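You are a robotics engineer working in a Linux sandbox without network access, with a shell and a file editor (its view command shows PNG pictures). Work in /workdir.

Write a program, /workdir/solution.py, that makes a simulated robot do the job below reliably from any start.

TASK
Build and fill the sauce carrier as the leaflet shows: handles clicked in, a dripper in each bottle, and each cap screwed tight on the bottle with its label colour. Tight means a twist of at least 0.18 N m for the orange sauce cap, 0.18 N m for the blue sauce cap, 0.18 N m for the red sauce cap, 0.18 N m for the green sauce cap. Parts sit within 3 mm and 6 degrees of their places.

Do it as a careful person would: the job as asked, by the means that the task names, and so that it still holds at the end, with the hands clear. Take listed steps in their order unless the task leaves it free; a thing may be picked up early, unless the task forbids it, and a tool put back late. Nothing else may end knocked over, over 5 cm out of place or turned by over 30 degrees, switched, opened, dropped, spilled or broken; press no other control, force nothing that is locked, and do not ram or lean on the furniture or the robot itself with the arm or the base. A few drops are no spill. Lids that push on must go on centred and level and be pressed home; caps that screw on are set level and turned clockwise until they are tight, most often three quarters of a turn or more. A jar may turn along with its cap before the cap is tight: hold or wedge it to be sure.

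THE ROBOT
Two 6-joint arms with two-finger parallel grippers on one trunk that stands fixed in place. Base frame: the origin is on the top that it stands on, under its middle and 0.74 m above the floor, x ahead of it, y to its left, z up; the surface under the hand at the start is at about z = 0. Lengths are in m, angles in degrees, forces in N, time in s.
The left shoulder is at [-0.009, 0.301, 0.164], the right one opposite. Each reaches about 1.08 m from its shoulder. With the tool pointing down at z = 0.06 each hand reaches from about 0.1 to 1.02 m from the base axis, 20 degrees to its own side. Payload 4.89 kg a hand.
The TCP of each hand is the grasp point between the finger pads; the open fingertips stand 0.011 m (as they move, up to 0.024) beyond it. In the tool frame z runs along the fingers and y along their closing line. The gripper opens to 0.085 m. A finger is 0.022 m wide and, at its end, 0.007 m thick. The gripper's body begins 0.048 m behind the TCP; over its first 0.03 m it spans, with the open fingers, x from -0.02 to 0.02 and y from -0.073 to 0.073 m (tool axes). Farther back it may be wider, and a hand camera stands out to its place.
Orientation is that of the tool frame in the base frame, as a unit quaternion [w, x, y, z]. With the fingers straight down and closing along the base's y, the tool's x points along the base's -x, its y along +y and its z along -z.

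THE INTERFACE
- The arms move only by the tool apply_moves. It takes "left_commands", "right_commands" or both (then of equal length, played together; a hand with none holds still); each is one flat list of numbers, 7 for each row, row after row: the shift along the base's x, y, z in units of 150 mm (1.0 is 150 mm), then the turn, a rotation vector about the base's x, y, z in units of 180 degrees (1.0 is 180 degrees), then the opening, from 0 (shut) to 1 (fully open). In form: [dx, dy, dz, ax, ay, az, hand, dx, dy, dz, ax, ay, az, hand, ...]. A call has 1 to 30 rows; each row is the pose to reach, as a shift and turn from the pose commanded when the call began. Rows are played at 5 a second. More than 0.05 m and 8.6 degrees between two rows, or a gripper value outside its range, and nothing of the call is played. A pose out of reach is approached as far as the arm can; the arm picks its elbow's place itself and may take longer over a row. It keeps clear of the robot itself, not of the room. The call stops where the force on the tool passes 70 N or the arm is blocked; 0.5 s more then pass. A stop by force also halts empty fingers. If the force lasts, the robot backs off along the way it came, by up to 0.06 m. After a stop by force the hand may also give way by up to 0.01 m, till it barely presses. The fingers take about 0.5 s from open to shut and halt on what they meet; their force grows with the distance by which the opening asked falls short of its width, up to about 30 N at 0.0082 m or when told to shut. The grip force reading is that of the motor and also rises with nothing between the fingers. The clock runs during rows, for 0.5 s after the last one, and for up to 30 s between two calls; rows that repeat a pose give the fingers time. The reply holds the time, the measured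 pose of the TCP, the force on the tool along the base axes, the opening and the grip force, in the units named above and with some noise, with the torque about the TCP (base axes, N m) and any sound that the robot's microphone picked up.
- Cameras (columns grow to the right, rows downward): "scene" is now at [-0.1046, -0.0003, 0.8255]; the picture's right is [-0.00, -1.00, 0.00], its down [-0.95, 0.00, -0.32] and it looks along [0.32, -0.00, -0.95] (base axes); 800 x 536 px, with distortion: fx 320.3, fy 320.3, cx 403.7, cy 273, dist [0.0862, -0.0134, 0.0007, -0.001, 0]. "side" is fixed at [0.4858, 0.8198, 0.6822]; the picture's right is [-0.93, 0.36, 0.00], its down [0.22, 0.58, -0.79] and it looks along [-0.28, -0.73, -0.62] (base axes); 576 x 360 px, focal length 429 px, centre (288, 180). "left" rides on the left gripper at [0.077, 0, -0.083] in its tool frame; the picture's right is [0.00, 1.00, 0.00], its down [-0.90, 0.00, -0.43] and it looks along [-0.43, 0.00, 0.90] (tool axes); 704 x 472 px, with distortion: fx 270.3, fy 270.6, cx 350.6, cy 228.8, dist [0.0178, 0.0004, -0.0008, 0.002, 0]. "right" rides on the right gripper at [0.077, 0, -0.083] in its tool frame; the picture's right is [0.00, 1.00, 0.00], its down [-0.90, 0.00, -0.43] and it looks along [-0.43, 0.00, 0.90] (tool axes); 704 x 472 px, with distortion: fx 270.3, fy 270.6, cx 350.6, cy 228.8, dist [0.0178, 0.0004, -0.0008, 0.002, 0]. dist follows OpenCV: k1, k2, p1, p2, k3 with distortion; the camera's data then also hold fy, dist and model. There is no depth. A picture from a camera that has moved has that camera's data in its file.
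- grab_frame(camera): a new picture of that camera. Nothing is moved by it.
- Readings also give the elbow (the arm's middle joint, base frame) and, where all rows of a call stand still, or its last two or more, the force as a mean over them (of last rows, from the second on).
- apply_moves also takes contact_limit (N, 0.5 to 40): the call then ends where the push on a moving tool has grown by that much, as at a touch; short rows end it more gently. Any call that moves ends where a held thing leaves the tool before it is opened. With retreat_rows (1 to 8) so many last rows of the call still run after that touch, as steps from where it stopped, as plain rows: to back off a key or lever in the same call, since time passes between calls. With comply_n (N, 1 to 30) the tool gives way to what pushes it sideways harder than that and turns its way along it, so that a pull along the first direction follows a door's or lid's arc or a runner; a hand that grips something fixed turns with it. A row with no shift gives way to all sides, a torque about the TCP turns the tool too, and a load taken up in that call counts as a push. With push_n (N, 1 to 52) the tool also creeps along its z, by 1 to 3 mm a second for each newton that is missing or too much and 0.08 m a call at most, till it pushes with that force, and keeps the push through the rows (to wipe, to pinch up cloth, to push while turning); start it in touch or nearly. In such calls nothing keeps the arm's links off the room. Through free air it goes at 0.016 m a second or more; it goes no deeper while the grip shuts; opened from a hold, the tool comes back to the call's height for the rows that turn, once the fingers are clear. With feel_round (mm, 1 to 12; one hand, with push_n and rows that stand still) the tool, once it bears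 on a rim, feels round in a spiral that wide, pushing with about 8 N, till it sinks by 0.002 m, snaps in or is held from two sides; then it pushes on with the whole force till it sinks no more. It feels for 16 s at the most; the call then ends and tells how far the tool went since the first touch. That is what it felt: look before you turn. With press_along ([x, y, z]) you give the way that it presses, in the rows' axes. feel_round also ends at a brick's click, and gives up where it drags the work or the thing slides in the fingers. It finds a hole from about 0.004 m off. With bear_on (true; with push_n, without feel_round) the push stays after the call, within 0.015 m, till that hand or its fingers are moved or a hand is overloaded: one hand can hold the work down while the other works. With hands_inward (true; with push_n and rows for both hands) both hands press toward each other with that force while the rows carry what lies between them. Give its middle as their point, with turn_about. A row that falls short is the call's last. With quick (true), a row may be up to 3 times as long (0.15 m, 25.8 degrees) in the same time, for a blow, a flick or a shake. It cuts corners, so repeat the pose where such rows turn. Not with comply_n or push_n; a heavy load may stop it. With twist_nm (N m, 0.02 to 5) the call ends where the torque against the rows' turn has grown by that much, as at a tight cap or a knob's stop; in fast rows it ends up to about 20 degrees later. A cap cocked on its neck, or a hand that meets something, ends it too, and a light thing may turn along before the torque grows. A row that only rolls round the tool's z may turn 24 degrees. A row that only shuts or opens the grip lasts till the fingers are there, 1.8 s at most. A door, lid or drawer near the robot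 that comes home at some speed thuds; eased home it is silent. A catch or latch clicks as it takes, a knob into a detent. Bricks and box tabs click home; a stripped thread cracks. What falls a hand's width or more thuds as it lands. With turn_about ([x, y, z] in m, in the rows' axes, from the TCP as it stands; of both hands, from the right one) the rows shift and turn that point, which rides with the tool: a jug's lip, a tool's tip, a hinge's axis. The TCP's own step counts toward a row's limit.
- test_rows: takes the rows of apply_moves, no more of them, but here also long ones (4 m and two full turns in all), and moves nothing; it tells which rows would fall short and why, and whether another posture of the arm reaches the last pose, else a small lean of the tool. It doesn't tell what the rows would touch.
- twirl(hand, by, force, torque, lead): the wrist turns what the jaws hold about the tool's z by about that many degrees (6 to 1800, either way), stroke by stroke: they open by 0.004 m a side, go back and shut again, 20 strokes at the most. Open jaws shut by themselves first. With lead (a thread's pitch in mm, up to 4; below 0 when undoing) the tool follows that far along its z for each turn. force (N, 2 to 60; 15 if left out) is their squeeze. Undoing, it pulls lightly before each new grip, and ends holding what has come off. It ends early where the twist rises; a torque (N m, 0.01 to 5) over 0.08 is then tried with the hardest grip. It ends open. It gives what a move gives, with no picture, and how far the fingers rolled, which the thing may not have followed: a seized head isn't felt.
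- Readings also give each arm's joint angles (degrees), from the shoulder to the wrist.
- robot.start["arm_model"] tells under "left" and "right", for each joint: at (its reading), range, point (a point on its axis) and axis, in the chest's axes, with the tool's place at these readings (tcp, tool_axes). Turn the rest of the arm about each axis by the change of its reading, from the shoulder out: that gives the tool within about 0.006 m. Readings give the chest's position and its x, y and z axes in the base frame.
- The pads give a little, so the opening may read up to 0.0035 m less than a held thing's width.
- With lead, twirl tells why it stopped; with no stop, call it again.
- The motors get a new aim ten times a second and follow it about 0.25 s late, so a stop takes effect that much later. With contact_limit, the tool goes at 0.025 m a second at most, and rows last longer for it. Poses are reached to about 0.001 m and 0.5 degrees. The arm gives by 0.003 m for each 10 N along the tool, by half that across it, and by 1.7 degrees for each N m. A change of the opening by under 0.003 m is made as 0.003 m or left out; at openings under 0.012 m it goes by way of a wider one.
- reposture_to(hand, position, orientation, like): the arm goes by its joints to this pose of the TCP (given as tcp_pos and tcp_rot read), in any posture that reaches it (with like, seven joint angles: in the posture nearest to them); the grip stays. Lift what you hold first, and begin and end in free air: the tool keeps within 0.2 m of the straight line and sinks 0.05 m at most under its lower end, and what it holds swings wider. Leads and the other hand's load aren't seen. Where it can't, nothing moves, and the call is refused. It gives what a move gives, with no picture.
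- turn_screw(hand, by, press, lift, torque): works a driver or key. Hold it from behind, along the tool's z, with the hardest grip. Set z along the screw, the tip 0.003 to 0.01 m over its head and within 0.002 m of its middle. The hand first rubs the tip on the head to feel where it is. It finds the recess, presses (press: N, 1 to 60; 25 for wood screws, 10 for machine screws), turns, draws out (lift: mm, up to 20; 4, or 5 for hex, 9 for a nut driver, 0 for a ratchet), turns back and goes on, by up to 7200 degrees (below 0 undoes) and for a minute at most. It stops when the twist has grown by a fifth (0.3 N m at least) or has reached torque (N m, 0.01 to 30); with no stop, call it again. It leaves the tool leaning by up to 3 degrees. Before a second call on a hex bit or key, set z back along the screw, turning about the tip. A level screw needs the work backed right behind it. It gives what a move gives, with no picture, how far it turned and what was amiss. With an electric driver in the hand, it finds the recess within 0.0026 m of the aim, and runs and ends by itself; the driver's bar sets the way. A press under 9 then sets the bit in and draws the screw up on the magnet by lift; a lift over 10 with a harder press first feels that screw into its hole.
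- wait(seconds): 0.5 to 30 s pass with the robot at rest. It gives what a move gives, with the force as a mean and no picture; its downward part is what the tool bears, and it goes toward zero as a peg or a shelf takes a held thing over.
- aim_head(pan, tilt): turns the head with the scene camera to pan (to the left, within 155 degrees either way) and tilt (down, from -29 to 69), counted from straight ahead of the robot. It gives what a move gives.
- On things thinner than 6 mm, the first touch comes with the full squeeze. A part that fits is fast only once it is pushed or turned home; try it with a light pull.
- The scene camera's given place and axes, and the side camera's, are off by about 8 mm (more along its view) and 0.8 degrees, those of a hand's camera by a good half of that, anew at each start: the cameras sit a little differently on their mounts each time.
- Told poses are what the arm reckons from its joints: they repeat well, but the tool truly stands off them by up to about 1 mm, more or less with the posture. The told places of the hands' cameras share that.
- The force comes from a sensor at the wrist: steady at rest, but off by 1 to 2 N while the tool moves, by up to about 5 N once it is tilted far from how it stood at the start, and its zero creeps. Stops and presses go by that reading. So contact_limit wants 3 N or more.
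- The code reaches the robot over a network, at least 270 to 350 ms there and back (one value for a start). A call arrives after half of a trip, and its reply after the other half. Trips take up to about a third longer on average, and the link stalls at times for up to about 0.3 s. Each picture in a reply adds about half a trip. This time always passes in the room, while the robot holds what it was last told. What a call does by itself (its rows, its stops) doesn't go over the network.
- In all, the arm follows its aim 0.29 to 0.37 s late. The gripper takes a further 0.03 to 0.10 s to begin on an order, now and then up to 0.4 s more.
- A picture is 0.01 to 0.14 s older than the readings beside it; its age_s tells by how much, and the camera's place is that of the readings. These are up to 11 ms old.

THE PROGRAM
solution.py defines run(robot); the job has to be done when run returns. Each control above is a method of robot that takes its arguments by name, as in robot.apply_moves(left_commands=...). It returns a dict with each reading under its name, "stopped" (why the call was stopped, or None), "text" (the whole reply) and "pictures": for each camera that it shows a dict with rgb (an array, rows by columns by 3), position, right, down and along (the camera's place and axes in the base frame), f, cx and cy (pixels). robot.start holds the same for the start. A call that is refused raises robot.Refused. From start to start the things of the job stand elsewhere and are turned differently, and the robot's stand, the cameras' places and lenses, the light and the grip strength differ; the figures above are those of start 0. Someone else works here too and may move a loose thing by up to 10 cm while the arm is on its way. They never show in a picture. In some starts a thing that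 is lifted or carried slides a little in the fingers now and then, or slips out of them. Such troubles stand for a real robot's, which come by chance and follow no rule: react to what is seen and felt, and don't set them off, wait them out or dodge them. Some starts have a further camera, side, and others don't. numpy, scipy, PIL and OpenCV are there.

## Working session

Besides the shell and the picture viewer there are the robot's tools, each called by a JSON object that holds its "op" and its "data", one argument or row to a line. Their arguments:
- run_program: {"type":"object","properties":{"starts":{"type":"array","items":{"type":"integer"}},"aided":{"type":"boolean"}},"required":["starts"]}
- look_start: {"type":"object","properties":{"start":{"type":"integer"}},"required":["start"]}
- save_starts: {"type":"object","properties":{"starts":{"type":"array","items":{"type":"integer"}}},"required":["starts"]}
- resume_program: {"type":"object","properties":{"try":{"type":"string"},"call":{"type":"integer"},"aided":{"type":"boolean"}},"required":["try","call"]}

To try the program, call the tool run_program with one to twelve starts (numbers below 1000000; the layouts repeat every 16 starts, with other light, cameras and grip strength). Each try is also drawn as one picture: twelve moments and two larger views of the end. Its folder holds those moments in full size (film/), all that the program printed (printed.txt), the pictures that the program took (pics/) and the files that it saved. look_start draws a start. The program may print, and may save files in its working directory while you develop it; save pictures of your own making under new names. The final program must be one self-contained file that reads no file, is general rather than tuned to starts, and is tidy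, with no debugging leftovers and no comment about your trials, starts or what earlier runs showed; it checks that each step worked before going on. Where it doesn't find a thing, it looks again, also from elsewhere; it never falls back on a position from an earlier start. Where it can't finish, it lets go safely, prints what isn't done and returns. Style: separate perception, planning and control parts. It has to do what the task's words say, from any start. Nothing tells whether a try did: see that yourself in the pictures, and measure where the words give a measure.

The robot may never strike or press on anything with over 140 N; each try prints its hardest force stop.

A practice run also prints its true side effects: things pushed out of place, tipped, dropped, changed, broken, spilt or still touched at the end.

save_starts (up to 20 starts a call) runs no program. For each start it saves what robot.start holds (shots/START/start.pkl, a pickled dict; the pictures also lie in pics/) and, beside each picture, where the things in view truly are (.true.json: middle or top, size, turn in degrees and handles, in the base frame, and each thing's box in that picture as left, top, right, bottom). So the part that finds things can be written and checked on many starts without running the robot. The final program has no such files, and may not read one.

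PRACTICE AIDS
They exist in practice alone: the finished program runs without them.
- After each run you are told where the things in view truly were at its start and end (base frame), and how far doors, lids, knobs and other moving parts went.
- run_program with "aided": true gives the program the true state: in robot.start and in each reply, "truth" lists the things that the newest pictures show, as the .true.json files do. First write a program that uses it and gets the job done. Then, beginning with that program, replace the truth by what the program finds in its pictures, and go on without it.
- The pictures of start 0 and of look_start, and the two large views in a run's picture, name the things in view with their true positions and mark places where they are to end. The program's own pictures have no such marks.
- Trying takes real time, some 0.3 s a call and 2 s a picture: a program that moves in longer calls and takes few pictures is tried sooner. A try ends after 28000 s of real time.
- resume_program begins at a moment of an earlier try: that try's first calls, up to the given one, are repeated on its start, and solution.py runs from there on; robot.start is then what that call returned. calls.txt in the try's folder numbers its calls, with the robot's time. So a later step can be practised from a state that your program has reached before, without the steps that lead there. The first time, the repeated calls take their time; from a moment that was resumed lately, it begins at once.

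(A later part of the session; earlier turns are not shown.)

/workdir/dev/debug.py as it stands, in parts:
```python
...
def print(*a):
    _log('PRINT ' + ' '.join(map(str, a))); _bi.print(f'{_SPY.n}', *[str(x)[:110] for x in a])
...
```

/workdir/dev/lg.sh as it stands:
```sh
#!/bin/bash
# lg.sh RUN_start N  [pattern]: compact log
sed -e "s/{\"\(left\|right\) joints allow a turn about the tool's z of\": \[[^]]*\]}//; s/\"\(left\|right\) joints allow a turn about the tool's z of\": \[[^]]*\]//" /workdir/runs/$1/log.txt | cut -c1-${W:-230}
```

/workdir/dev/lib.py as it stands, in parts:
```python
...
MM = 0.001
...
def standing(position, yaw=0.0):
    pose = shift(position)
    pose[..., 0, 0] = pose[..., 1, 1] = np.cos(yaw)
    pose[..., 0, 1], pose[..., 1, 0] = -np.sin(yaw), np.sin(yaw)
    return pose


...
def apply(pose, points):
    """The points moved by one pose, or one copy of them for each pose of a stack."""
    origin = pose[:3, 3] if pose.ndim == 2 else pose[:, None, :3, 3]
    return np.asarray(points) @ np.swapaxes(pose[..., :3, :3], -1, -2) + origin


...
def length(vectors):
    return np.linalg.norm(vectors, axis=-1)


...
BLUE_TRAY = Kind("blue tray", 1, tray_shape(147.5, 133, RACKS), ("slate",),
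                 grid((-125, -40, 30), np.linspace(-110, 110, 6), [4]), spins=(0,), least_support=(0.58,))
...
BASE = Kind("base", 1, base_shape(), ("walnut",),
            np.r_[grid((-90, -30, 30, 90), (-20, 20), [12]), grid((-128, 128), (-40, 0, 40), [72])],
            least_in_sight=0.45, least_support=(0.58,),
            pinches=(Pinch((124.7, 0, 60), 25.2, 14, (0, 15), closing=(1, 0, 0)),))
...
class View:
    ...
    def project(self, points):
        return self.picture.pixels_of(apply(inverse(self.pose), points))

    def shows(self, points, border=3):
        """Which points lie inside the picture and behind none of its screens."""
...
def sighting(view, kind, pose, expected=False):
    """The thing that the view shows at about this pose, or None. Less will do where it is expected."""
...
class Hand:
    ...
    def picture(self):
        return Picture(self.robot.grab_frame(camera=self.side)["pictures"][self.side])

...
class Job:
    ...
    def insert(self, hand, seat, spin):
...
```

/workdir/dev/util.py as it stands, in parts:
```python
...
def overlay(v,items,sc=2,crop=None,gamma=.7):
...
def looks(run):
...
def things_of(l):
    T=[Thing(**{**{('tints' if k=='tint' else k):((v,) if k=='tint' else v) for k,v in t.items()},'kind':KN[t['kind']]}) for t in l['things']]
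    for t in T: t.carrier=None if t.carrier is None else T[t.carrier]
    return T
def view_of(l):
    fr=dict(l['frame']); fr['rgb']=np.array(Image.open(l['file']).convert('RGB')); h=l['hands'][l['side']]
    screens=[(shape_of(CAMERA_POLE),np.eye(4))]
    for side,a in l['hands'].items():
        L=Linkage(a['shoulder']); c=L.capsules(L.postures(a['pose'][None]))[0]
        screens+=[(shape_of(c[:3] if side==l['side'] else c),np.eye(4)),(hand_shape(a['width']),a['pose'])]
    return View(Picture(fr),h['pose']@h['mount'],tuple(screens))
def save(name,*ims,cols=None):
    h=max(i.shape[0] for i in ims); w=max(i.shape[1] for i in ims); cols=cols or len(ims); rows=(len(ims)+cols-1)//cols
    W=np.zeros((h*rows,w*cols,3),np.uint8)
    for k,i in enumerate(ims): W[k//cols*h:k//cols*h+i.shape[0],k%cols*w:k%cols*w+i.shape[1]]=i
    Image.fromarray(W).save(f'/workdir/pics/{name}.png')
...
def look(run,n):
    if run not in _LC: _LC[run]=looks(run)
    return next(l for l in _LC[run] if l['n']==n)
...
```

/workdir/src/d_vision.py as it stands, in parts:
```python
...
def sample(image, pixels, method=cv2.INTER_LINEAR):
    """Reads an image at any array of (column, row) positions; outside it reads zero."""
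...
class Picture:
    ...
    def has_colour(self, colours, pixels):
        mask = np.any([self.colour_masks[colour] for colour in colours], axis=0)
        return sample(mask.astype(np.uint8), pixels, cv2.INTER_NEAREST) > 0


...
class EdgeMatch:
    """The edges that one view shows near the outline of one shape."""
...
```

```bash
cd /workdir; cat src/f_arm.py
```

```text
# ======================================================================================
# Planning: the arms and the room that they need
# ======================================================================================

TOOL_DOWN = turn(Y * np.pi)
CRUISE = 0.42
BERTH = 0.02
TRAVEL_WEIGHTS = np.array([0.6, 1, 1, 0.33, 0.33, 0.2])

# A capsule is a row of seven numbers: two end points and a radius.
CAMERA_POLE = np.array([[0, 0, 0, 0, 0, 0.075, 0.058], [-0.1, 0, 0.11, 0.055, 0, 0.11, 0.033],
                        [-0.01, 0, 0.12, -0.17, 0, 0.85, 0.03]])
HAND_CAPSULES = np.array([[-0.03, 0, -0.1, 0.08, 0, -0.1, 0.036], [0, -0.05, -0.055, 0, 0.05, -0.055, 0.04],
                          [0, -0.04, -0.01, 0, 0.04, -0.01, 0.03]])


class Linkage:
    """One arm, elbow up and wrist outward.

    A posture is the arm's heading, the reach and height of the wrist from the shoulder, and the
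    tool's pitch, roll and spin from straight down. The methods take and give stacks of them.
    """

    UPPER_ARM, FOREARM, OFFSET, WRIST, TOOL = 0.425, 0.392, 0.134, 0.1, 0.242
    LOW = np.array([-168 * DEG, 0.06, -0.1, -100 * DEG, -72 * DEG, -172 * DEG])
    HIGH = np.array([168 * DEG, 0.92, 0.47, 100 * DEG, 72 * DEG, 172 * DEG])
    COLUMN, HOUSING, UPPER, ELBOW, LOWER = range(5)
    HOUSING_SWEEP = 0.225

    def __init__(self, shoulder):
        self.shoulder = np.asarray(shoulder, float)
        self.outward = np.sign(shoulder[1])

    def _angles(self, postures):
        """The upper arm's angle from upright, and the elbow's bend."""
        reach, height, pitch = postures.T[1:4]
        out, up = reach - self.WRIST * np.cos(pitch), height + self.WRIST * np.sin(pitch)
        excess = out ** 2 + up ** 2 - self.UPPER_ARM ** 2 - self.FOREARM ** 2
        bend = np.arccos(np.clip(excess / (2 * self.UPPER_ARM * self.FOREARM), -1, 1))
        lead = np.arctan2(self.FOREARM * np.sin(bend), self.UPPER_ARM + self.FOREARM * np.cos(bend))
        return np.arctan2(out, up) - lead, bend

    def _wrists(self, postures):
        heading, reach, height = postures.T[:3, :, None]
        ahead = np.cos(heading) * X + np.sin(heading) * Y
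        aside = self.outward * np.cross(ahead, Z)
        return self.shoulder + reach * ahead + self.OFFSET * aside + height * Z, ahead, aside

    def poses(self, postures):
        turned = Rotation.from_rotvec(postures[:, :1] * Z) * Rotation.from_euler("YXZ", postures[:, 3:])
        return shift(self._wrists(postures)[0]) @ turn(turned.as_rotvec()) @ TOOL_DOWN @ shift(self.TOOL * Z)

    def postures(self, poses):
        """The nearest posture for each tool pose; `allows` tells whether it is a real one."""
        x, y, z = (poses[:, :3, 3] - self.TOOL * poses[:, :3, 2] - self.shoulder).T
        reach = np.sqrt(np.maximum(x * x + y * y - self.OFFSET ** 2, 0))
        heading = wrapped(np.arctan2(y, x) + self.outward * np.arctan2(self.OFFSET, reach))
        local = turn(-heading[:, None] * Z) @ poses @ TOOL_DOWN
        return np.c_[heading, reach, z, np.arctan2(local[:, 0, 2], local[:, 2, 2]),
                     np.arcsin(np.clip(-local[:, 1, 2], -1, 1)), np.arctan2(local[:, 1, 0], local[:, 1, 1])]

    def allows(self, postures):
        upper, bend = self._angles(postures)
        wrist_bend = upper + bend - postures[:, 3]
        return (np.all((postures >= self.LOW) & (postures <= self.HIGH), axis=1)
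                & (np.abs(upper) < 90 * DEG) & (bend > 20 * DEG) & (bend < 160 * DEG)
                & (wrist_bend > -60 * DEG) & (wrist_bend < 265 * DEG))

    def capsules(self, postures):
        """Column, shoulder housing, upper arm, elbow, forearm and three wrist links, by posture."""
        wrist, ahead, aside = self._wrists(postures)
        upper, pitch = self._angles(postures)[0][:, None], postures[:, 3:4]
        shoulder, tool = self.shoulder + 0 * wrist, self.poses(postures)[:, :3, 2]
        elbow = shoulder + self.UPPER_ARM * (np.sin(upper) * ahead + np.cos(upper) * Z)
        knuckle = wrist - self.WRIST * (np.cos(pitch) * ahead - np.sin(pitch) * Z)
        links = [(shoulder - 0.16 * Z, shoulder + 0.02 * Z, 0.063),
                 (shoulder + 0.038 * aside, shoulder + 0.158 * aside, 0.06),
                 (shoulder + 0.138 * aside, elbow + 0.138 * aside, 0.05),
                 (elbow + 0.027 * aside, elbow + 0.147 * aside, 0.055),
                 (elbow + 0.007 * aside, knuckle - 0.127 * aside, 0.04),
                 (knuckle - 0.147 * aside, knuckle, 0.041), (knuckle, wrist, 0.043),
                 (wrist - 0.02 * tool, wrist + 0.14 * tool, 0.041)]
        return np.stack([np.c_[start, end, np.full(len(end), radius)] for start, end, radius in links], axis=1)


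def beads(capsules, count):
    """Spheres (x, y, z, radius) along capsules; the capsules' axis of the array becomes theirs."""
    first, last = capsules[..., [0, 1, 2, 6]], capsules[..., 3:]
    return np.concatenate(list(np.linspace(first, last, count)), axis=-2)


def capsule_gaps(spheres, capsules):
    """By posture, the least gap between any of its spheres and any of its capsules."""
    axes = capsules[..., None, :, 3:6] - capsules[..., None, :, :3]
    offsets = spheres[..., None, :3] - capsules[..., None, :, :3]
    along = np.clip(np.sum(offsets * axes, axis=-1) / np.sum(axes * axes, axis=-1), 0, 1)
    gaps = length(offsets - along[..., None] * axes) - spheres[..., 3:] - capsules[..., None, :, 6]
    return gaps.min(axis=(1, 2))


def shape_of(capsules):
    shape = Shape()
    for capsule in capsules:
        axis, radius = capsule[3:6] - capsule[:3], capsule[6] / MM
        frame = shift(capsule[:3]) @ turn(Rotation.align_vectors([axis], [Z])[0].as_rotvec())
        shape.lathe([(-0.7 * radius, radius), (length(axis) / MM + 0.7 * radius, radius)], frame)
    return shape


@lru_cache(maxsize=None)
def hand_spheres(width):
    """Spheres that fill the fingers, the palm and the camera's housings, in the tool frame."""
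    spheres = []
    for box in hand_shape(width).solids + CAMERA_HOUSINGS.solids:
        size = box.high - box.low
        counts = np.ceil(size / np.clip(1.4 * size.min(), 0.008, 0.021)).astype(int)
        middles = box.low + (grid(*map(np.arange, counts)) + 0.5) * size / counts
        spheres.append(np.c_[middles, np.full(len(middles), 0.35 * length(size / counts))])
    return np.vstack(spheres)


@dataclass
class Room:
    """What one arm has to keep clear of: things, capsules, and the planes round its work.

    Only the `strip` of the table (from y, to y) is known; elsewhere the hand stays high.
    """
    linkage: Linkage
    things: list
    capsules: np.ndarray
    strip: tuple = (0, 0)
    wall: float = 0.6
    ceiling = 0.68
    unknown_height = 0.27
    robot_berth = 0.031

    def gaps_to_things(self, spheres):
        gaps = np.full(spheres.shape[:-1], 2 * BERTH)
        for thing in self.things:
            shape = thing.kind.shape
            extent = length(shape.bounds.high - shape.middle)
            near = length(spheres[..., :3] - thing.middle) - spheres[..., 3] < extent + gaps
            local = apply(inverse(thing.pose), spheres[near, :3])
            nearer = shape.bounds.distance(local) - spheres[near, 3] < gaps[near]
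            near[near] = nearer
            if nearer.any():
                gaps[near] = np.minimum(gaps[near], shape.distance(local[nearer]) - spheres[near, 3])
        return gaps.min(axis=-1)

    def clearance(self, postures, width, load=np.zeros((0, 3))):
        """By posture, the least gap round the arm, the hand and the points of its load."""
        result = np.full(len(postures), -1.0)
        allowed = self.linkage.allows(postures)
        if not allowed.any():
            return result
        own, poses = self.linkage.capsules(postures[allowed]), self.linkage.poses(postures[allowed])
        held = np.r_[hand_spheres(round(width, 3)), np.c_[load, np.zeros(len(load))]]
        hand = np.dstack([apply(poses, held[:, :3]), np.tile(held[:, 3], (len(poses), 1))])
        front = np.hstack([hand, beads(own[:, Linkage.LOWER + 1:], 5)])
        moving = np.hstack([front, beads(own[:, Linkage.UPPER:Linkage.LOWER + 1], 9)])
        x, y, z, radius = np.moveaxis(front, -1, 0)
        floor = np.where((self.strip[0] < y) & (y < self.strip[1]), 0, self.unknown_height)
        planes = np.min([z - floor, self.wall - x, self.ceiling - z] - radius, axis=(0, 2))
        robot = np.min([capsule_gaps(moving, self.capsules), capsule_gaps(front, own[:, :Linkage.ELBOW]),
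                        capsule_gaps(hand, own[:, [Linkage.LOWER]]) + 0.01], axis=0)
        result[allowed] = np.min([planes, self.gaps_to_things(moving), 3 * (robot - self.robot_berth)], axis=0)
        return result

    def free_headings(self, posture):
        """The range that the arm can swing through before its shoulder housing nears a thing."""
        ends = []
        for limit in Linkage.LOW[0], Linkage.HIGH[0]:
            sweep = np.linspace(posture, np.r_[limit, posture[1:]], 240)
            gaps = self.gaps_to_things(beads(self.linkage.capsules(sweep)[:, [Linkage.HOUSING]], 4))
            ends.append(sweep[np.cumprod(gaps >= min(gaps[0], 0.6 * BERTH)).sum() - 1, 0])
        return ends

    def _waypoints(self, ends, count=200):
        """Postures to pass through: above both ends of a way, and scattered round them."""
        above = [np.r_[end[:2], height, end[3:5] * level, end[5]] for end in ends for level in (1, 0)
                 for height in np.arange(CRUISE, min(end[2] + 0.01, CRUISE - 0.01), -0.035)]
        low, high = ends.min(axis=0) - 0.7, ends.max(axis=0) + 0.7
        low[1:5], high[1:5] = (0.22, 0.24, 0, 0), (0.65, CRUISE + 0.01, 0, 0)
        return np.r_[np.unique(np.round(above, 3), axis=0), np.random.default_rng(0).uniform(low, high, (count, 6))]

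    def route(self, start, goal, width, load=np.zeros((0, 3))):
        """The postures to go through from start to goal, or None if no free way is found.

        The way keeps a full berth, but for its ends, which may be in tight places. A load is carried low.
        """
        ends = np.array([start, goal])
        end_gaps = self.clearance(ends, width, load)
        extra = self._waypoints(ends)
        low, high = self.free_headings(start) + np.array([-3, 3]) * DEG
        if not low < goal[0] < high:
            return None
        extra[:, 0] = np.clip(extra[:, 0], low, high)
        nodes = np.r_[ends, extra[self.clearance(extra, width, load) > min(BERTH, end_gaps.max())]]

        @lru_cache(maxsize=None)
        def is_free(a, b):
            way = np.linspace(nodes[a], nodes[b], int(lengths[a, b] / 0.014))
            from_ends = cdist(way * TRAVEL_WEIGHTS, ends * TRAVEL_WEIGHTS)
            needed = np.minimum((end_gaps - 1.5 * MM + np.maximum(from_ends - 0.06, 0) / 6).min(axis=1), BERTH)
            return all(np.all(self.clearance(way[first::4], width, load) >= needed[first::4])
                       for first in (2, 0, 1, 3))

        lengths = cdist(nodes * TRAVEL_WEIGHTS, nodes * TRAVEL_WEIGHTS) + 0.1
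        costs = lengths * np.exp(2 * bool(len(load)) * np.add.outer(nodes[:, 2], nodes[:, 2]))
        for _ in range(500):
            totals, previous = dijkstra(costs, indices=1, return_predecessors=True)
            if np.isinf(totals[0]):
                break
            path = [0]
            while path[-1] != 1:
                path.append(previous[path[-1]])
            blocked = next((leg for leg in zip(path, path[1:]) if not is_free(*sorted(leg))), None)
            if blocked is None:
                return nodes[path[1:]]
            costs[blocked] = costs[blocked[::-1]] = 0
        return None
```

```bash
cd /workdir; W=260 dev/lg.sh 020_start36 | grep -v "route\|update cpu[0-9.]* $" | awk '($1>=77 && $1<=130)' | sed -e "s/{'stopped': 'stopped in row \([0-9]*\).*/STOP\1/; s/{'contact_limit': 5}/cl/" | cut -c1-130 | grep -v " n1  p"
```

```text
77 168   inhand slat [0. 0. 0. 0. 0. 0.] sup0.73 true-est[-0.3 -0.4 -0.4] yaw-29.0 tilt0
77 168   closeup True < base [249.9   9.6   0. ] y150.6 up1.00 loose> moved[-0.38 -0.02 -0.14] sup0.73 true-est[ 0.1 -0.6 -0. ] ya
78 171   mv r n3  p[234.3 -17.1 141.8] w6.1 F[0.4 0.3 0.1] T[-0.05  0.07 -0.01] 
78 171 lower_load right [234.9 -17.1  12. ] 0.0630
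79 173   mv r n4 cl p[235.9 -17.6 130.7] w6.1 F[0.2 0.  0.2] T[-0.06  0.04 -0.01] 
80 174 ease_ends_in 
81 176   mv r n4 cl p[235.5 -17.8 127.1] w6.1 F[0.5 0.7 0.3] T[-0.06  0.05  0.03] STOP4
81 176   ease_ends_in -> True cpu0.0
81 176   lower_load -> 0.0589 cpu0.0
82 178   mv r n2  p[234.5 -16.9 130.9] w6.1 F[ 0.7  0.6 -0.6] T[-0.1   0.11 -0.01] 
82 178 lower_load right [235.4 -16.5  12. ] 0.0619
83 179   mv r n2 cl p[236.4 -17.2 130.6] w6.1 F[-1.   0.4 -0.2] T[-0.11 -0.06 -0.05] 
87 184 ease_ends_in 
88 186   mv r n4 cl p[236.  -17.  126.4] w6.1 F[ 2.  -1.1  3.2] T[-0.03  0.14 -0.02] 
89 187   mv r n4 cl p[236.1 -16.8 120.2] w6.1 F[ 1.6 -0.5  2.6] T[-0.02  0.22 -0.04] 
89 187   ease_ends_in -> False cpu0.0
90 189   mv r n21 cl p[236.4 -17.  114.4] w6.1 F[0.3 0.4 0.8] T[-0.09 -0.01 -0.09] STOP6
90 189   lower_load -> 0.0462 cpu0.0
91 191   mv r n2  p[235.  -16.6 117. ] w6.1 F[ 0.7  0.2 -0.4] T[-0.04  0.11 -0.01] 
91 191 lower_load right [234.3 -16.5  12. ] 0.0492
92 192   mv r n2 cl p[235.1 -16.5 117.1] w6.1 F[ 0.6 -0.2 -0.5] T[0.   0.09 0.  ] 
95 196 ease_ends_in 
96 198   mv r n4 cl p[235.2 -16.4 112.2] w6.1 F[ 1.6 -0.9  2.4] T[0.06 0.23 0.05] 
97 199   mv r n2  p[234.  -17.  115.3] w6.1 F[ 1.1  0.5 -0.5] T[-0.06  0.15  0.  ] 
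100 203   mv r n4 cl p[235.3 -17.4 111.5] w6.1 F[0.8 0.1 2.2] T[-0.01  0.23  0.06] 
101 204   mv r n2  p[235.1 -17.7 116.7] w6.1 F[ 0.4  0.3 -0.8] T[-0.05  0.07 -0.02] 
107 212   mv r n4 cl p[236.  -17.7 112.7] w6.1 F[-1.   0.1  3.5] T[-0.18 -0.04  0.  ] 
108 213   mv r n2  p[235.9 -18.7 114.4] w6.1 F[-0.4  1.3 -0.9] T[-0.05  0.09  0.05] 
114 220   mv r n2  p[235.  -17.2 114.6] w6.1 F[0.3 0.2 0.1] T[ 0.01 -0.03  0.02] 
114 220   ease_ends_in -> True cpu0.1
114 220   lower_load -> 0.0464 cpu0.1
115 222   mv r n2  p[235.2 -17.4 117.4] w6.1 F[ 0.3  0.  -0.9] T[-0.01  0.03  0.  ] 
115 222 lower_load right [234.3 -17.7  12. ] 0.0494
116 223   mv r n2 cl p[234.1 -17.3 117. ] w6.1 F[ 0.3  0.  -0.1] T[-0.02  0.04 -0.01] 
119 227 ease_ends_in 
120 228   mv r n4 cl p[234.6 -17.9 112.7] w6.1 F[0.9 1.  1.1] T[ 0.02  0.09 -0.01] 
121 230   mv r n4 cl p[234.2 -17.7 107.3] w6.1 F[ 1.7 -0.4  2.2] T[0.04 0.25 0.  ] 
121 230   ease_ends_in -> False cpu0.0
122 232   mv r n18 cl p[233.9 -17.5 105.5] w6.1 F[0.9 0.3 1.8] T[0.02 0.23 0.  ] STOP4
122 232   lower_load -> 0.0373 cpu0.0
123 233   mv r n2  p[234.3 -17.5 108.4] w6.1 F[ 0.1  0.7 -0.5] T[-0.12  0.01  0.01] 
123 233 lower_load right [235.4 -17.7  12. ] 0.0403
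124 235   mv r n2 cl p[234.9 -17.4 108.3] w6.1 F[-0.9  0.7 -0.1] T[-0.08  0.01 -0.02] 
126 237 ease_ends_in 
127 239   mv r n4 cl p[235.1 -17.7 105.9] w6.1 F[-0.1  0.6 -0.4] T[-0.07  0.06 -0.01] STOP4
127 239   ease_ends_in -> True cpu0.0
127 239   lower_load -> 0.0377 cpu0.0
128 240   mv r n2  p[235.4 -17.6 109.2] w6.1 F[-0.1  0.4 -0.6] T[-0.08  0.    0.  ] 
129 242   mv r n4  p[235.7 -17.9 150.6] w6.1 F[ 0.1  0.1 -0.6] T[-0.04  0.03 -0.03] 
130 242   inhand slat [10.73 -0.   -1.65  0.   16.34  0.  ] sup0.46 true-est[ 0.   0.3 -4.4] yaw-29.0 tilt13
130 242   closeup True < base [249.    9.5   0. ] y150.4 up1.00 loose> moved[-0.94 -0.09 -0.14] sup0.73 true-est[ 0.   0.5 -0. ] y
```

```bash
cd /workdir; cat > /tmp/a.py <<'EOF'
import sys; sys.path.insert(0,'/workdir/dev')
from util import *
ims=[]
for run,n in (('020_start36',77),('020_start36',130)):
    l=look(run,n); v=view_of(l); T=things_of(l)
    ims.append(overlay(v,[(t.kind.shape,t.pose) for t in T if t.kind is BASE],sc=1,gamma=.6))
    print([ (t['name'],t['centre'],t['yaw'],t.get('tilt')) for t in l['truth'] if 'base' in t['name'] or 'slat' in t['name']], l['hands']['right']['pose'])
save('a',*ims)
EOF
python /tmp/a.py
```

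```text
[('sauce carrier base', [0.25, 0.009, 0.036], 151.0, 0), ('notched side slat', [0.235, -0.017, 0.122], -29.0, 0), ('notched side slat', [0.264, 0.037, 0.04], -29.0, 0)] [[-0.87  0.49  0.01  0.24]
 [ 0.49  0.87  0.   -0.02]
 [-0.01  0.   -1.    0.15]
 [ 0.    0.    0.    1.  ]]
[('sauce carrier base', [0.249, 0.01, 0.036], 151.0, 0), ('notched side slat', [0.233, -0.016, 0.118], -29.0, 13), ('notched side slat', [0.263, 0.037, 0.04], -29.0, 0)] [[-0.87  0.49  0.    0.24]
 [ 0.49  0.87 -0.   -0.02]
 [-0.    0.   -1.    0.15]
 [ 0.    0.    0.    1.  ]]
```

View /workdir/pics/a.png

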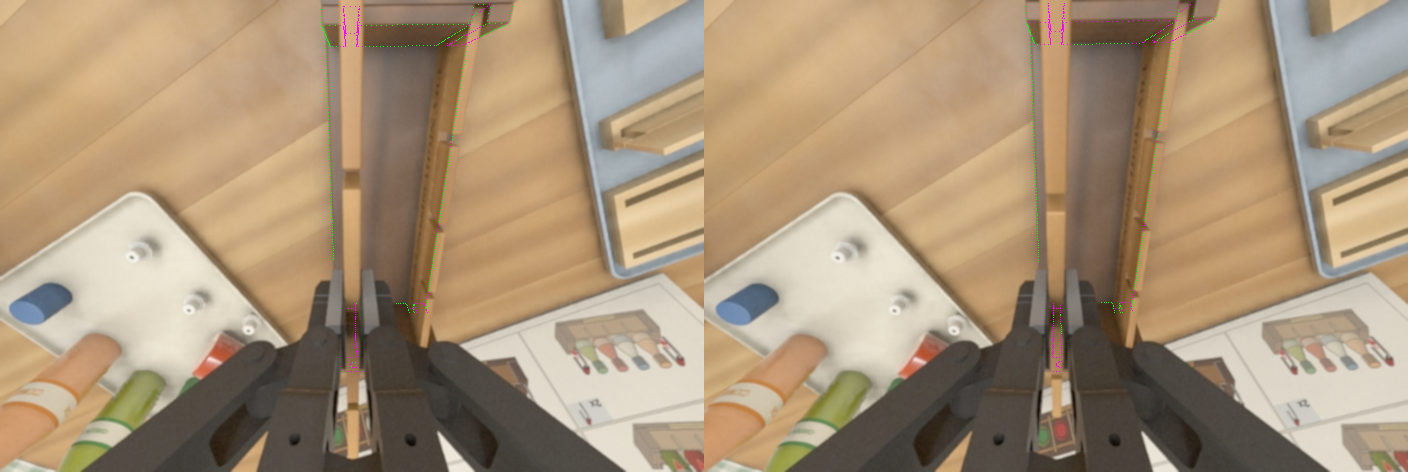

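```bash
cd /workdir; W=260 dev/lg.sh 020_start36 | grep -v "  route ->\|update cpu[0-9.]* $" | awk '($1>=722 && $1<=790)' | sed -e "s/{'stopped': 'stopped in row \([0-9]*\).*/STOP\1/; s/{'contact_limit': 5}/cl/" | cut -c1-190 | grep -v " n1  p" | head -60
```

```text
722 1253   mv r n2  p[ 180.1 -210.1   41.5] w16.0 F[ 0.2 -0.3  0.3] T[0.   0.02 0.02] 
723 1255   mv r n5 cl p[ 180.3 -210.1   40.3] w16.0 F[-0.1 -0.4  0.4] T[ 0.02 -0.03  0.02] STOP4
724 1256   mv r n2  p[ 180.2 -210.1   40.1] w16.0 F[-0.5 -0.8  2.7] T[-0.01  0.04  0.01] 
725 1258   mv r n2  p[ 180.3 -210.1   40.5] w12.4 F[-0.5 -1.   3.9] T[-0.02  0.05  0.01] 
726 1260   mv r n5  p[ 180.7 -210.2   99.5] w12.4 F[ 0.5  0.1 -0.3] T[-0.09  0.1   0.  ] 
726 1260 insert right red dripper(28.5, 0, 145) [-0.  0.  0.]
727 1260   inhand dripper [0. 0. 0. 0. 0. 0.] sup0.48 true-est[-0.5  0.2 -0.3] yaw-90.0 tilt0
727 1260 route [ 0.46  0.2   0.18 -0.    0.    2.68] [ 0.95  0.45  0.29 -0.   -0.    2.73] 0.0124 [[ 0.01 -0.    0.04] [-0.01  0.    0.01] [-0.   -0.01  0.03]
728 1264   mv r n9  p[213.4  24.2 236.6] w12.4 F[ 0.4 -0.5 -0.6] T[0.02 0.06 0.  ] 
729 1266   mv r n2  p[213.9  24.  211.7] w12.4 F[0.6 0.2 0.2] T[-0.08  0.09  0.03] 
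730 1266   inhand dripper [0. 0. 0. 0. 0. 0.] sup0.44 true-est[ 0.  -0.1 -0.5] yaw-60.0 tilt0
730 1266   closeup True <red bottle [214.   24.5  12. ] y150.6 up1.00 fitted> moved[ 0.13 -0.    0.  ] sup0.63 true-est[ 0.  -0.5  0. ] yaw-129.0 tilt0 cpu0.1
731 1268   mv r n3  p[214.5  25.1 204.1] w12.4 F[-0.1  0.2  0.3] T[-0.06 -0.02  0.01] 
731 1268 lower_load right [214.   24.5 145. ] 0.0120
732 1270   mv r n4 cl p[213.7  23.8 193.7] w12.4 F[0.2 0.1 0.4] T[-0.07  0.04  0.01] 
738 1279   mv r n16 cl p[214.   24.4 181.4] w12.4 F[0.6 0.1 0.9] T[-0.05  0.1   0.  ] STOP9
738 1279   lower_load -> 0.0002 cpu0.0
739 1280   mv r n2  p[214.   24.3 181.3] w26.9 F[ 0.4 -0.1  0.1] T[-0.03  0.08  0.  ] 
740 1282   mv r n5  p[212.8  23.9 252.5] w26.9 F[ 0.1 -0.1 -0.1] T[-0.04  0.02  0.01] 
741 1282   closeup True < dripper [213.   24.2 145. ] y30.6 up1.00 fitted> moved[-0.93 -0.25  0.  ] sup0.60 true-est[ 1.  -0.2  0. ] yaw-60.0 tilt0 cpu0.1
741 1282 find base dripper
741 1282 pick_up < dripper [ 390.5 -187.8   10.3] y91.5 up0.34 loose> T(right w20.2 lean90 c1.84)
741 1282 stand_before right < dripper [ 390.5 -187.8   10.3] y91.5 up0.34 loose> [-21.2   0.   15.5] 0.0342
741 1282 route [ 0.95  0.45  0.33 -0.01 -0.    2.73] [-0.    0.33  0.16  0.01  0.35  1.6 ] 0.0342 []
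742 1307   mv r n5  p[254.2 -83.7 235.4] w34.0 F[0.5 0.2 0. ] T[-0.08  0.08  0.01] 
743 1311   mv r n14  p[ 391.4 -203.4  101.5] w34.0 F[-0.1  0.  -0.2] T[-0.05 -0.03  0.01] 
744 1311   closeup True < dripper [ 390.4 -169.1   10.3] y-91.4 up0.34 loose> moved[ 0.16 -0.01 -0.6 ] sup0.52 true-est[-0.2  0.4 -0.1] yaw61.0 tilt108 cpu0.1
745 1316   mv r n13  p[ 391.  -183.6   87.1] w34.0 F[ 0.1 -0.6 -0.2] T[0.02 0.04 0.01] 
746 1318   mv r n13  p[ 390.7 -179.2   85.5] w34.0 F[ 0.1 -0.8 -0.2] T[0.05 0.02 0.03] {'right hand out of reach, approached as far as the arm can': 'row 3 (row 3: joint 6 at its end (1 is a
746 1318 PRINT Setback: the right arm fell short of its aim.
746 1318 recover 
746 1318 find base dripper
746 1318 pick_up < dripper [ 390.4 -169.1   10.3] y-91.4 up0.34 loose> T(right w20.2 lean35 c2.76)
746 1318 stand_before right < dripper [ 390.4 -169.1   10.3] y-91.4 up0.34 loose> [-12.2   0.   28.1] 0.0342
746 1318 route [0.28 0.47 0.15 0.35 0.02 3.06] [-0.27  0.3   0.12  0.17  0.59  1.86] 0.0342 []
747 1324   mv r n16  p[ 388.8 -231.5   88.8] w34.0 F[ 0.1  0.1 -0.7] T[-0.04 -0.06  0.02] 
748 1324   closeup True < dripper [ 391.  -166.1   10.3] y-92.6 up0.34 loose> moved[ 0.07  0.04 -0.28] sup0.50 true-est[-0.5 -2.6 -0.1] yaw61.0 tilt108 cpu0.1
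749 1326   mv r n3  p[ 388.5 -210.4   63.8] w34.0 F[-0.2 -0.9 -0.1] T[ 0.03 -0.06  0.01] 
750 1329   mv r n9 {'contact_limit': 6} p[ 390.2 -188.7   31.5] w34.0 F[ 0.4 -0.6  0.2] T[-0.02 -0.02  0.07] 
756 1336   mv r n2  p[ 389.4 -187.6   31.6] w19.9 F[ 0.6 -0.3 -0.6] T[0.01 0.01 0.06] 
757 1338   mv r n5  p[ 389.8 -187.6   92.1] w19.9 F[ 0.2 -0.7 -0.7] T[ 0.07 -0.03  0.03] 
757 1338 set_down right [ 300.  -119.9   -0. ]
758 1338   inhand dripper [0. 0. 0. 0. 0. 0.] sup0.55 true-est[-0.4 -2.6 -0.4] yaw59.0 tilt108
758 1338 route [-0.13  0.31  0.13  0.05  0.61  1.68] [ 0.11  0.33  0.12  0.27  0.55 -1.08] 0.0199 [[ 0.   -0.    0.03] [ 0.    0.    0.01] [-0.   -0.01  0.02]
759 1341   mv r n2  p[ 389.5 -187.6  105.1] w19.9 F[ 0.1 -0.3 -0.6] T[ 0.01 -0.05  0.04] 
760 1346   mv r n22  p[ 306.8 -131.5   87.7] w19.9 F[ 0.4 -1.2 -1.1] T[0.15 0.05 0.03] 
761 1346   inhand dripper [-2.45 -0.    2.1   0.   -3.62  0.  ] sup0.11 true-est[-1.6  2.6  7.1] yaw-69.0 tilt178
762 1350   mv r n7  p[ 307.1 -132.    62.3] w19.9 F[ 0.  -0.8 -0.7] T[ 0.06 -0.04  0.02] 
762 1350 lower_load right [ 300.  -119.9   -0. ] 0.0210
763 1352   mv r n4 cl p[ 306.8 -131.9   50.2] w19.9 F[ 0.3 -0.5 -0.9] T[0.04 0.03 0.03] 
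764 1356   mv r n20 cl p[ 307.1 -131.7   25.8] w19.9 F[ 0.4 -1.2  0.4] T[ 0.06 -0.03  0.02] STOP16
764 1356   lower_load -> -0.0041 cpu0.0
765 1357   mv r n2  p[ 307.1 -131.7   25.7] w33.6 F[ 0.  -1.2 -0.7] T[ 0.11 -0.03  0.  ] 
766 1359   mv r n5  p[ 328.8 -169.2   80.8] w33.6 F[-0.3 -0.7 -1.1] T[ 0.07 -0.05 -0.01] 
766 1359 find base dripper
766 1359 pick_up < dripper [ 300.  -119.9   -0. ] y120.0 up1.00 loose> T(right w12.5 lean0 c0.69)
766 1359 stand_before right < dripper [ 300.  -119.9   -0. ] y120.0 up1.00 loose> [-0.   0.  36.2] 0.0265
766 1359 route [-0.04  0.34  0.11  0.41  0.56 -0.89] [ 0.54  0.36  0.18 -0.    0.    0.25] 0.0336 []
767 1364   mv r n17  p[ 300.2 -120.1  105.6] w26.9 F[ 0.1 -0.3 -0.6] T[-0.01  0.02  0.  ] 
768 1364   closeup True < dripper [ 287.2 -105.8   13.5] y-34.0 up-0.34 loose> moved[-0.11 -0.02 -0.43] sup0.53 true-est[-0.6 -1.   0.2] yaw-161.0 tilt68 cpu0.1
```

```bash
cd /workdir; cat > /tmp/a.py <<'EOF'
import sys; sys.path.insert(0,'/workdir/dev')
from util import *
ims=[]
L=looks('020_start36')
for l in L:
    tr=[t for t in l['truth'] or [] if 'dripper' in t['name'] and t.get('tilt',0)>30]
    if not tr or not l['file']: continue
    v=view_of(l); c=np.array(tr[0]['centre']); d=length(c-v.eye)
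    if d>0.26 or not v.shows(c[None])[0]: continue
    u=v.project(c[None])[0]; r=int(270*0.022/d)
    im=cv2.getRectSubPix(v.picture.rgb.astype(np.uint8),(2*r,2*r),tuple(map(float,u))); im=cv2.resize(im,(260,260),interpolation=cv2.INTER_CUBIC)
    cv2.putText(im,f"{l['n']} t{tr[0]['tilt']} d{d:.2f}",(3,14),0,.5,(255,0,0)); ims.append(im)
print(len(ims)); save('a',*ims[:18],cols=6)
EOF
python /tmp/a.py
```

```text
9
```

View /workdir/pics/a.png

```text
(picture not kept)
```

```bash
cd /workdir; cat > /tmp/a.py <<'EOF'
import sys; sys.path.insert(0,'/workdir/dev')
from util import *
ims=[]
L=looks('020_start34')
P=standing([.285,.9,0],0)
for l in L[:14]:
    v=view_of(l); m=EdgeMatch(v,BLUE_TRAY.shape,P,1)
    sk=apply(P,BLUE_TRAY.skin*MM); sk=sk[v.shows(sk)]
    if len(sk)<4: continue
    rgb=sample(v.picture.rgb,v.project(sk)); hsv=cv2.cvtColor(rgb[None].astype(np.float32)/255,cv2.COLOR_RGB2HSV)[0]
    s=sighting(v,BLUE_TRAY,P)
    print(l['n'],l['side'],f'insight {m.in_sight:.2f} sup {m.support:.2f}',np.median(rgb,0),np.median(hsv,0),v.picture.has_colour(BLUE_TRAY.colours,v.project(sk)).mean(), s and s.support)
    ims.append(v.picture.rgb.astype(np.uint8))
save('a',*ims[:2],cols=2)
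EOF
python /tmp/a.py; sed -n 1,95p src/d_vision.py
```

```text
8 left insight 0.79 sup 0.73 [157.62 154.58 148.04] [41.7   0.06  0.62] 0.0 None
19 left insight 0.80 sup 0.55 [182.87 172.66 150.33] [33.47  0.15  0.72] 0.0 None
21 left insight 1.00 sup 0.70 [172.45 151.45 145.66] [41.83  0.05  0.68] 0.0 None
23 left insight 0.59 sup 0.51 [164.34 161.72 156.87] [42.64  0.05  0.64] 0.0 None
30 left insight 0.97 sup 0.65 [176.85 156.1  146.11] [34.29  0.1   0.69] 0.0 None
32 left insight 0.98 sup 0.67 [182.03 148.54 105.83] [29.91  0.44  0.71] 0.0 None
35 left insight 0.32 sup 0.66 [174.5  170.75 164.42] [43.61  0.05  0.68] 0.0 None
37 left insight 1.00 sup 0.64 [150.05 147.32 141.79] [40.53  0.06  0.59] 0.0 None
39 left insight 0.80 sup 0.60 [156.29 154.69 149.85] [53.05  0.04  0.61] 0.0 None


# ======================================================================================
# Perception: pictures, and fitting a shape's edges to them
# ======================================================================================

NOMINAL_MOUNT = shift([0.077, 0, -0.083]) @ turn(Y * -25.5 * DEG) @ turn(Z * 90 * DEG)

# Ranges of hue (degrees), saturation and brightness (relative to the picture's).
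COLOUR_RANGES = {
    "walnut": ((-25, 30), (0.10, 0.62), (0.2, 0.95)),
    "slate": ((130, 260), (0.02, 0.42), (0.5, 1.6)),
    "white": ((0, 360), (0, 0.32), (0.72, 9)),
    "wood": ((18, 44), (0.25, 0.9), (0.45, 1.7)),
    "orange": ((15, 38), (0.2, 0.92), (0.5, 9)),
    "red": ((-15, 21), (0.4, 1), (0.35, 9)),
    "green": ((43, 165), (0.16, 1), (0.3, 9)),
    "blue": ((200, 245), (0.3, 1), (0.25, 9)),
}


def sample(image, pixels, method=cv2.INTER_LINEAR):
    """Reads an image at any array of (column, row) positions; outside it reads zero."""
    count = pixels[..., 0].size
    padded = np.zeros((count // 1024 + 1, 1024, 2), np.float32)
    padded.reshape(-1, 2)[:count] = pixels.reshape(-1, 2)
    values = cv2.remap(image, padded, None, method).reshape(padded.size // 2, -1)
    return values[:count].reshape(pixels.shape[:-1] + image.shape[2:])


def trust_in(contrast):
    return contrast ** 2 / (contrast ** 2 + 0.04 ** 2)


class Picture:
    """What a camera delivered: its lens, and the edges and colours in the image."""

    def __init__(self, frame):
        self.focal = np.array([frame["f"], frame.get("fy", frame["f"])])
        self.centre = np.array([frame["cx"], frame["cy"]])
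        self.distortion = np.asarray(frame.get("dist", np.zeros(5)), float)
        self.rgb = cv2.GaussianBlur(np.asarray(frame["rgb"], np.float32), (0, 0), 0.7)
        self.size = np.array(self.rgb.shape[1::-1])
        self.slopes = [cv2.Scharr(self.rgb, -1, *order, scale=1 / 32) for order in ((1, 0), (0, 1))]
        self.level = cv2.GaussianBlur(self.rgb.mean(axis=2), (0, 0), 4) + 40

    def pixels_of(self, local):
        """Projects points that are given in the camera's frame."""
        depth = np.maximum(local[..., 2], 0.005)
        x, y = local[..., 0] / depth, local[..., 1] / depth
        k1, k2, p1, p2, _ = self.distortion
        r2 = np.minimum(x * x + y * y, 3.5)
        scale = 1 + k1 * r2 + k2 * r2 * r2 + np.clip(2 * p1 * y + 2 * p2 * x, -0.1, 0.1)
        return np.stack([x * scale + p2 * r2, y * scale + p1 * r2], -1) * self.focal + self.centre

    def edge_strength(self, pixels, normals):
        """The change of colour per pixel across and along the given edges."""
        dx, dy = (sample(slope, pixels, cv2.INTER_CUBIC) for slope in self.slopes)
        nx, ny = normals[..., :1], normals[..., 1:]
        return length(dx * nx + dy * ny), length(dy * nx - dx * ny)

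    def edges(self):
        """The pixels on edges, with the edges' directions and how far they are trusted."""
        dx, dy = self.slopes
        xx, xy, yy = (np.einsum("ijk,ijk->ij", *pair) for pair in ((dx, dx), (dx, dy), (dy, dy)))
        contrast = np.sqrt(np.hypot(xx - yy, 2 * xy)) / self.level
        strong = contrast > 0.015
        pixels = np.argwhere(strong)[:, ::-1]
        angles = 0.5 * np.arctan2(2 * xy[strong], (xx - yy)[strong])
        across = np.c_[np.cos(angles), np.sin(angles)]
        peak = contrast[strong] >= np.maximum(sample(contrast, pixels + across),
                                              sample(contrast, pixels - across))
        return pixels[peak], angles[peak] + np.pi / 2, trust_in(contrast[strong][peak])

    @cached_property
    def nearness(self):
        """How near an edge lies, by coarseness (0 to 3), direction (0 to 7), row and column."""
        pixels, angles, trust = self.edges()
        maps = np.zeros((4, 8, *self.size[::-1]), np.uint8)
        for index in range(8):
            lines = np.zeros(self.size[::-1], np.float32)
            apart = np.abs(wrapped(2 * angles - index * np.pi / 4)) / 2
            lines[pixels[:, 1], pixels[:, 0]] = trust * np.clip(2 - apart / (15 * DEG), 0, 1)
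            fine = cv2.convertScaleAbs(cv2.GaussianBlur(lines, (0, 0), 1.6), alpha=4 * 255)
            for coarseness, size in enumerate((1, 3, 7, 15)):
                maps[coarseness, index] = cv2.dilate(fine, np.ones((size, size), np.uint8))
        return maps

    def rough_support(self, points, tangents, poses_in_camera, coarseness=0):
        """How well edges back up each outline point (columns) in each of many poses (rows)."""
        pixels = self.pixels_of(apply(poses_in_camera, points))
        along = self.pixels_of(apply(poses_in_camera, points + MM * tangents)) - pixels
        direction = np.round(np.arctan2(along[..., 1], along[..., 0]) * 8 / np.pi).astype(int) % 8
        column, row = np.moveaxis(np.clip(np.round(pixels), 0, self.size - 1).astype(int), -1, 0)
        return self.nearness[coarseness, direction, row, column] / 255, pixels
```

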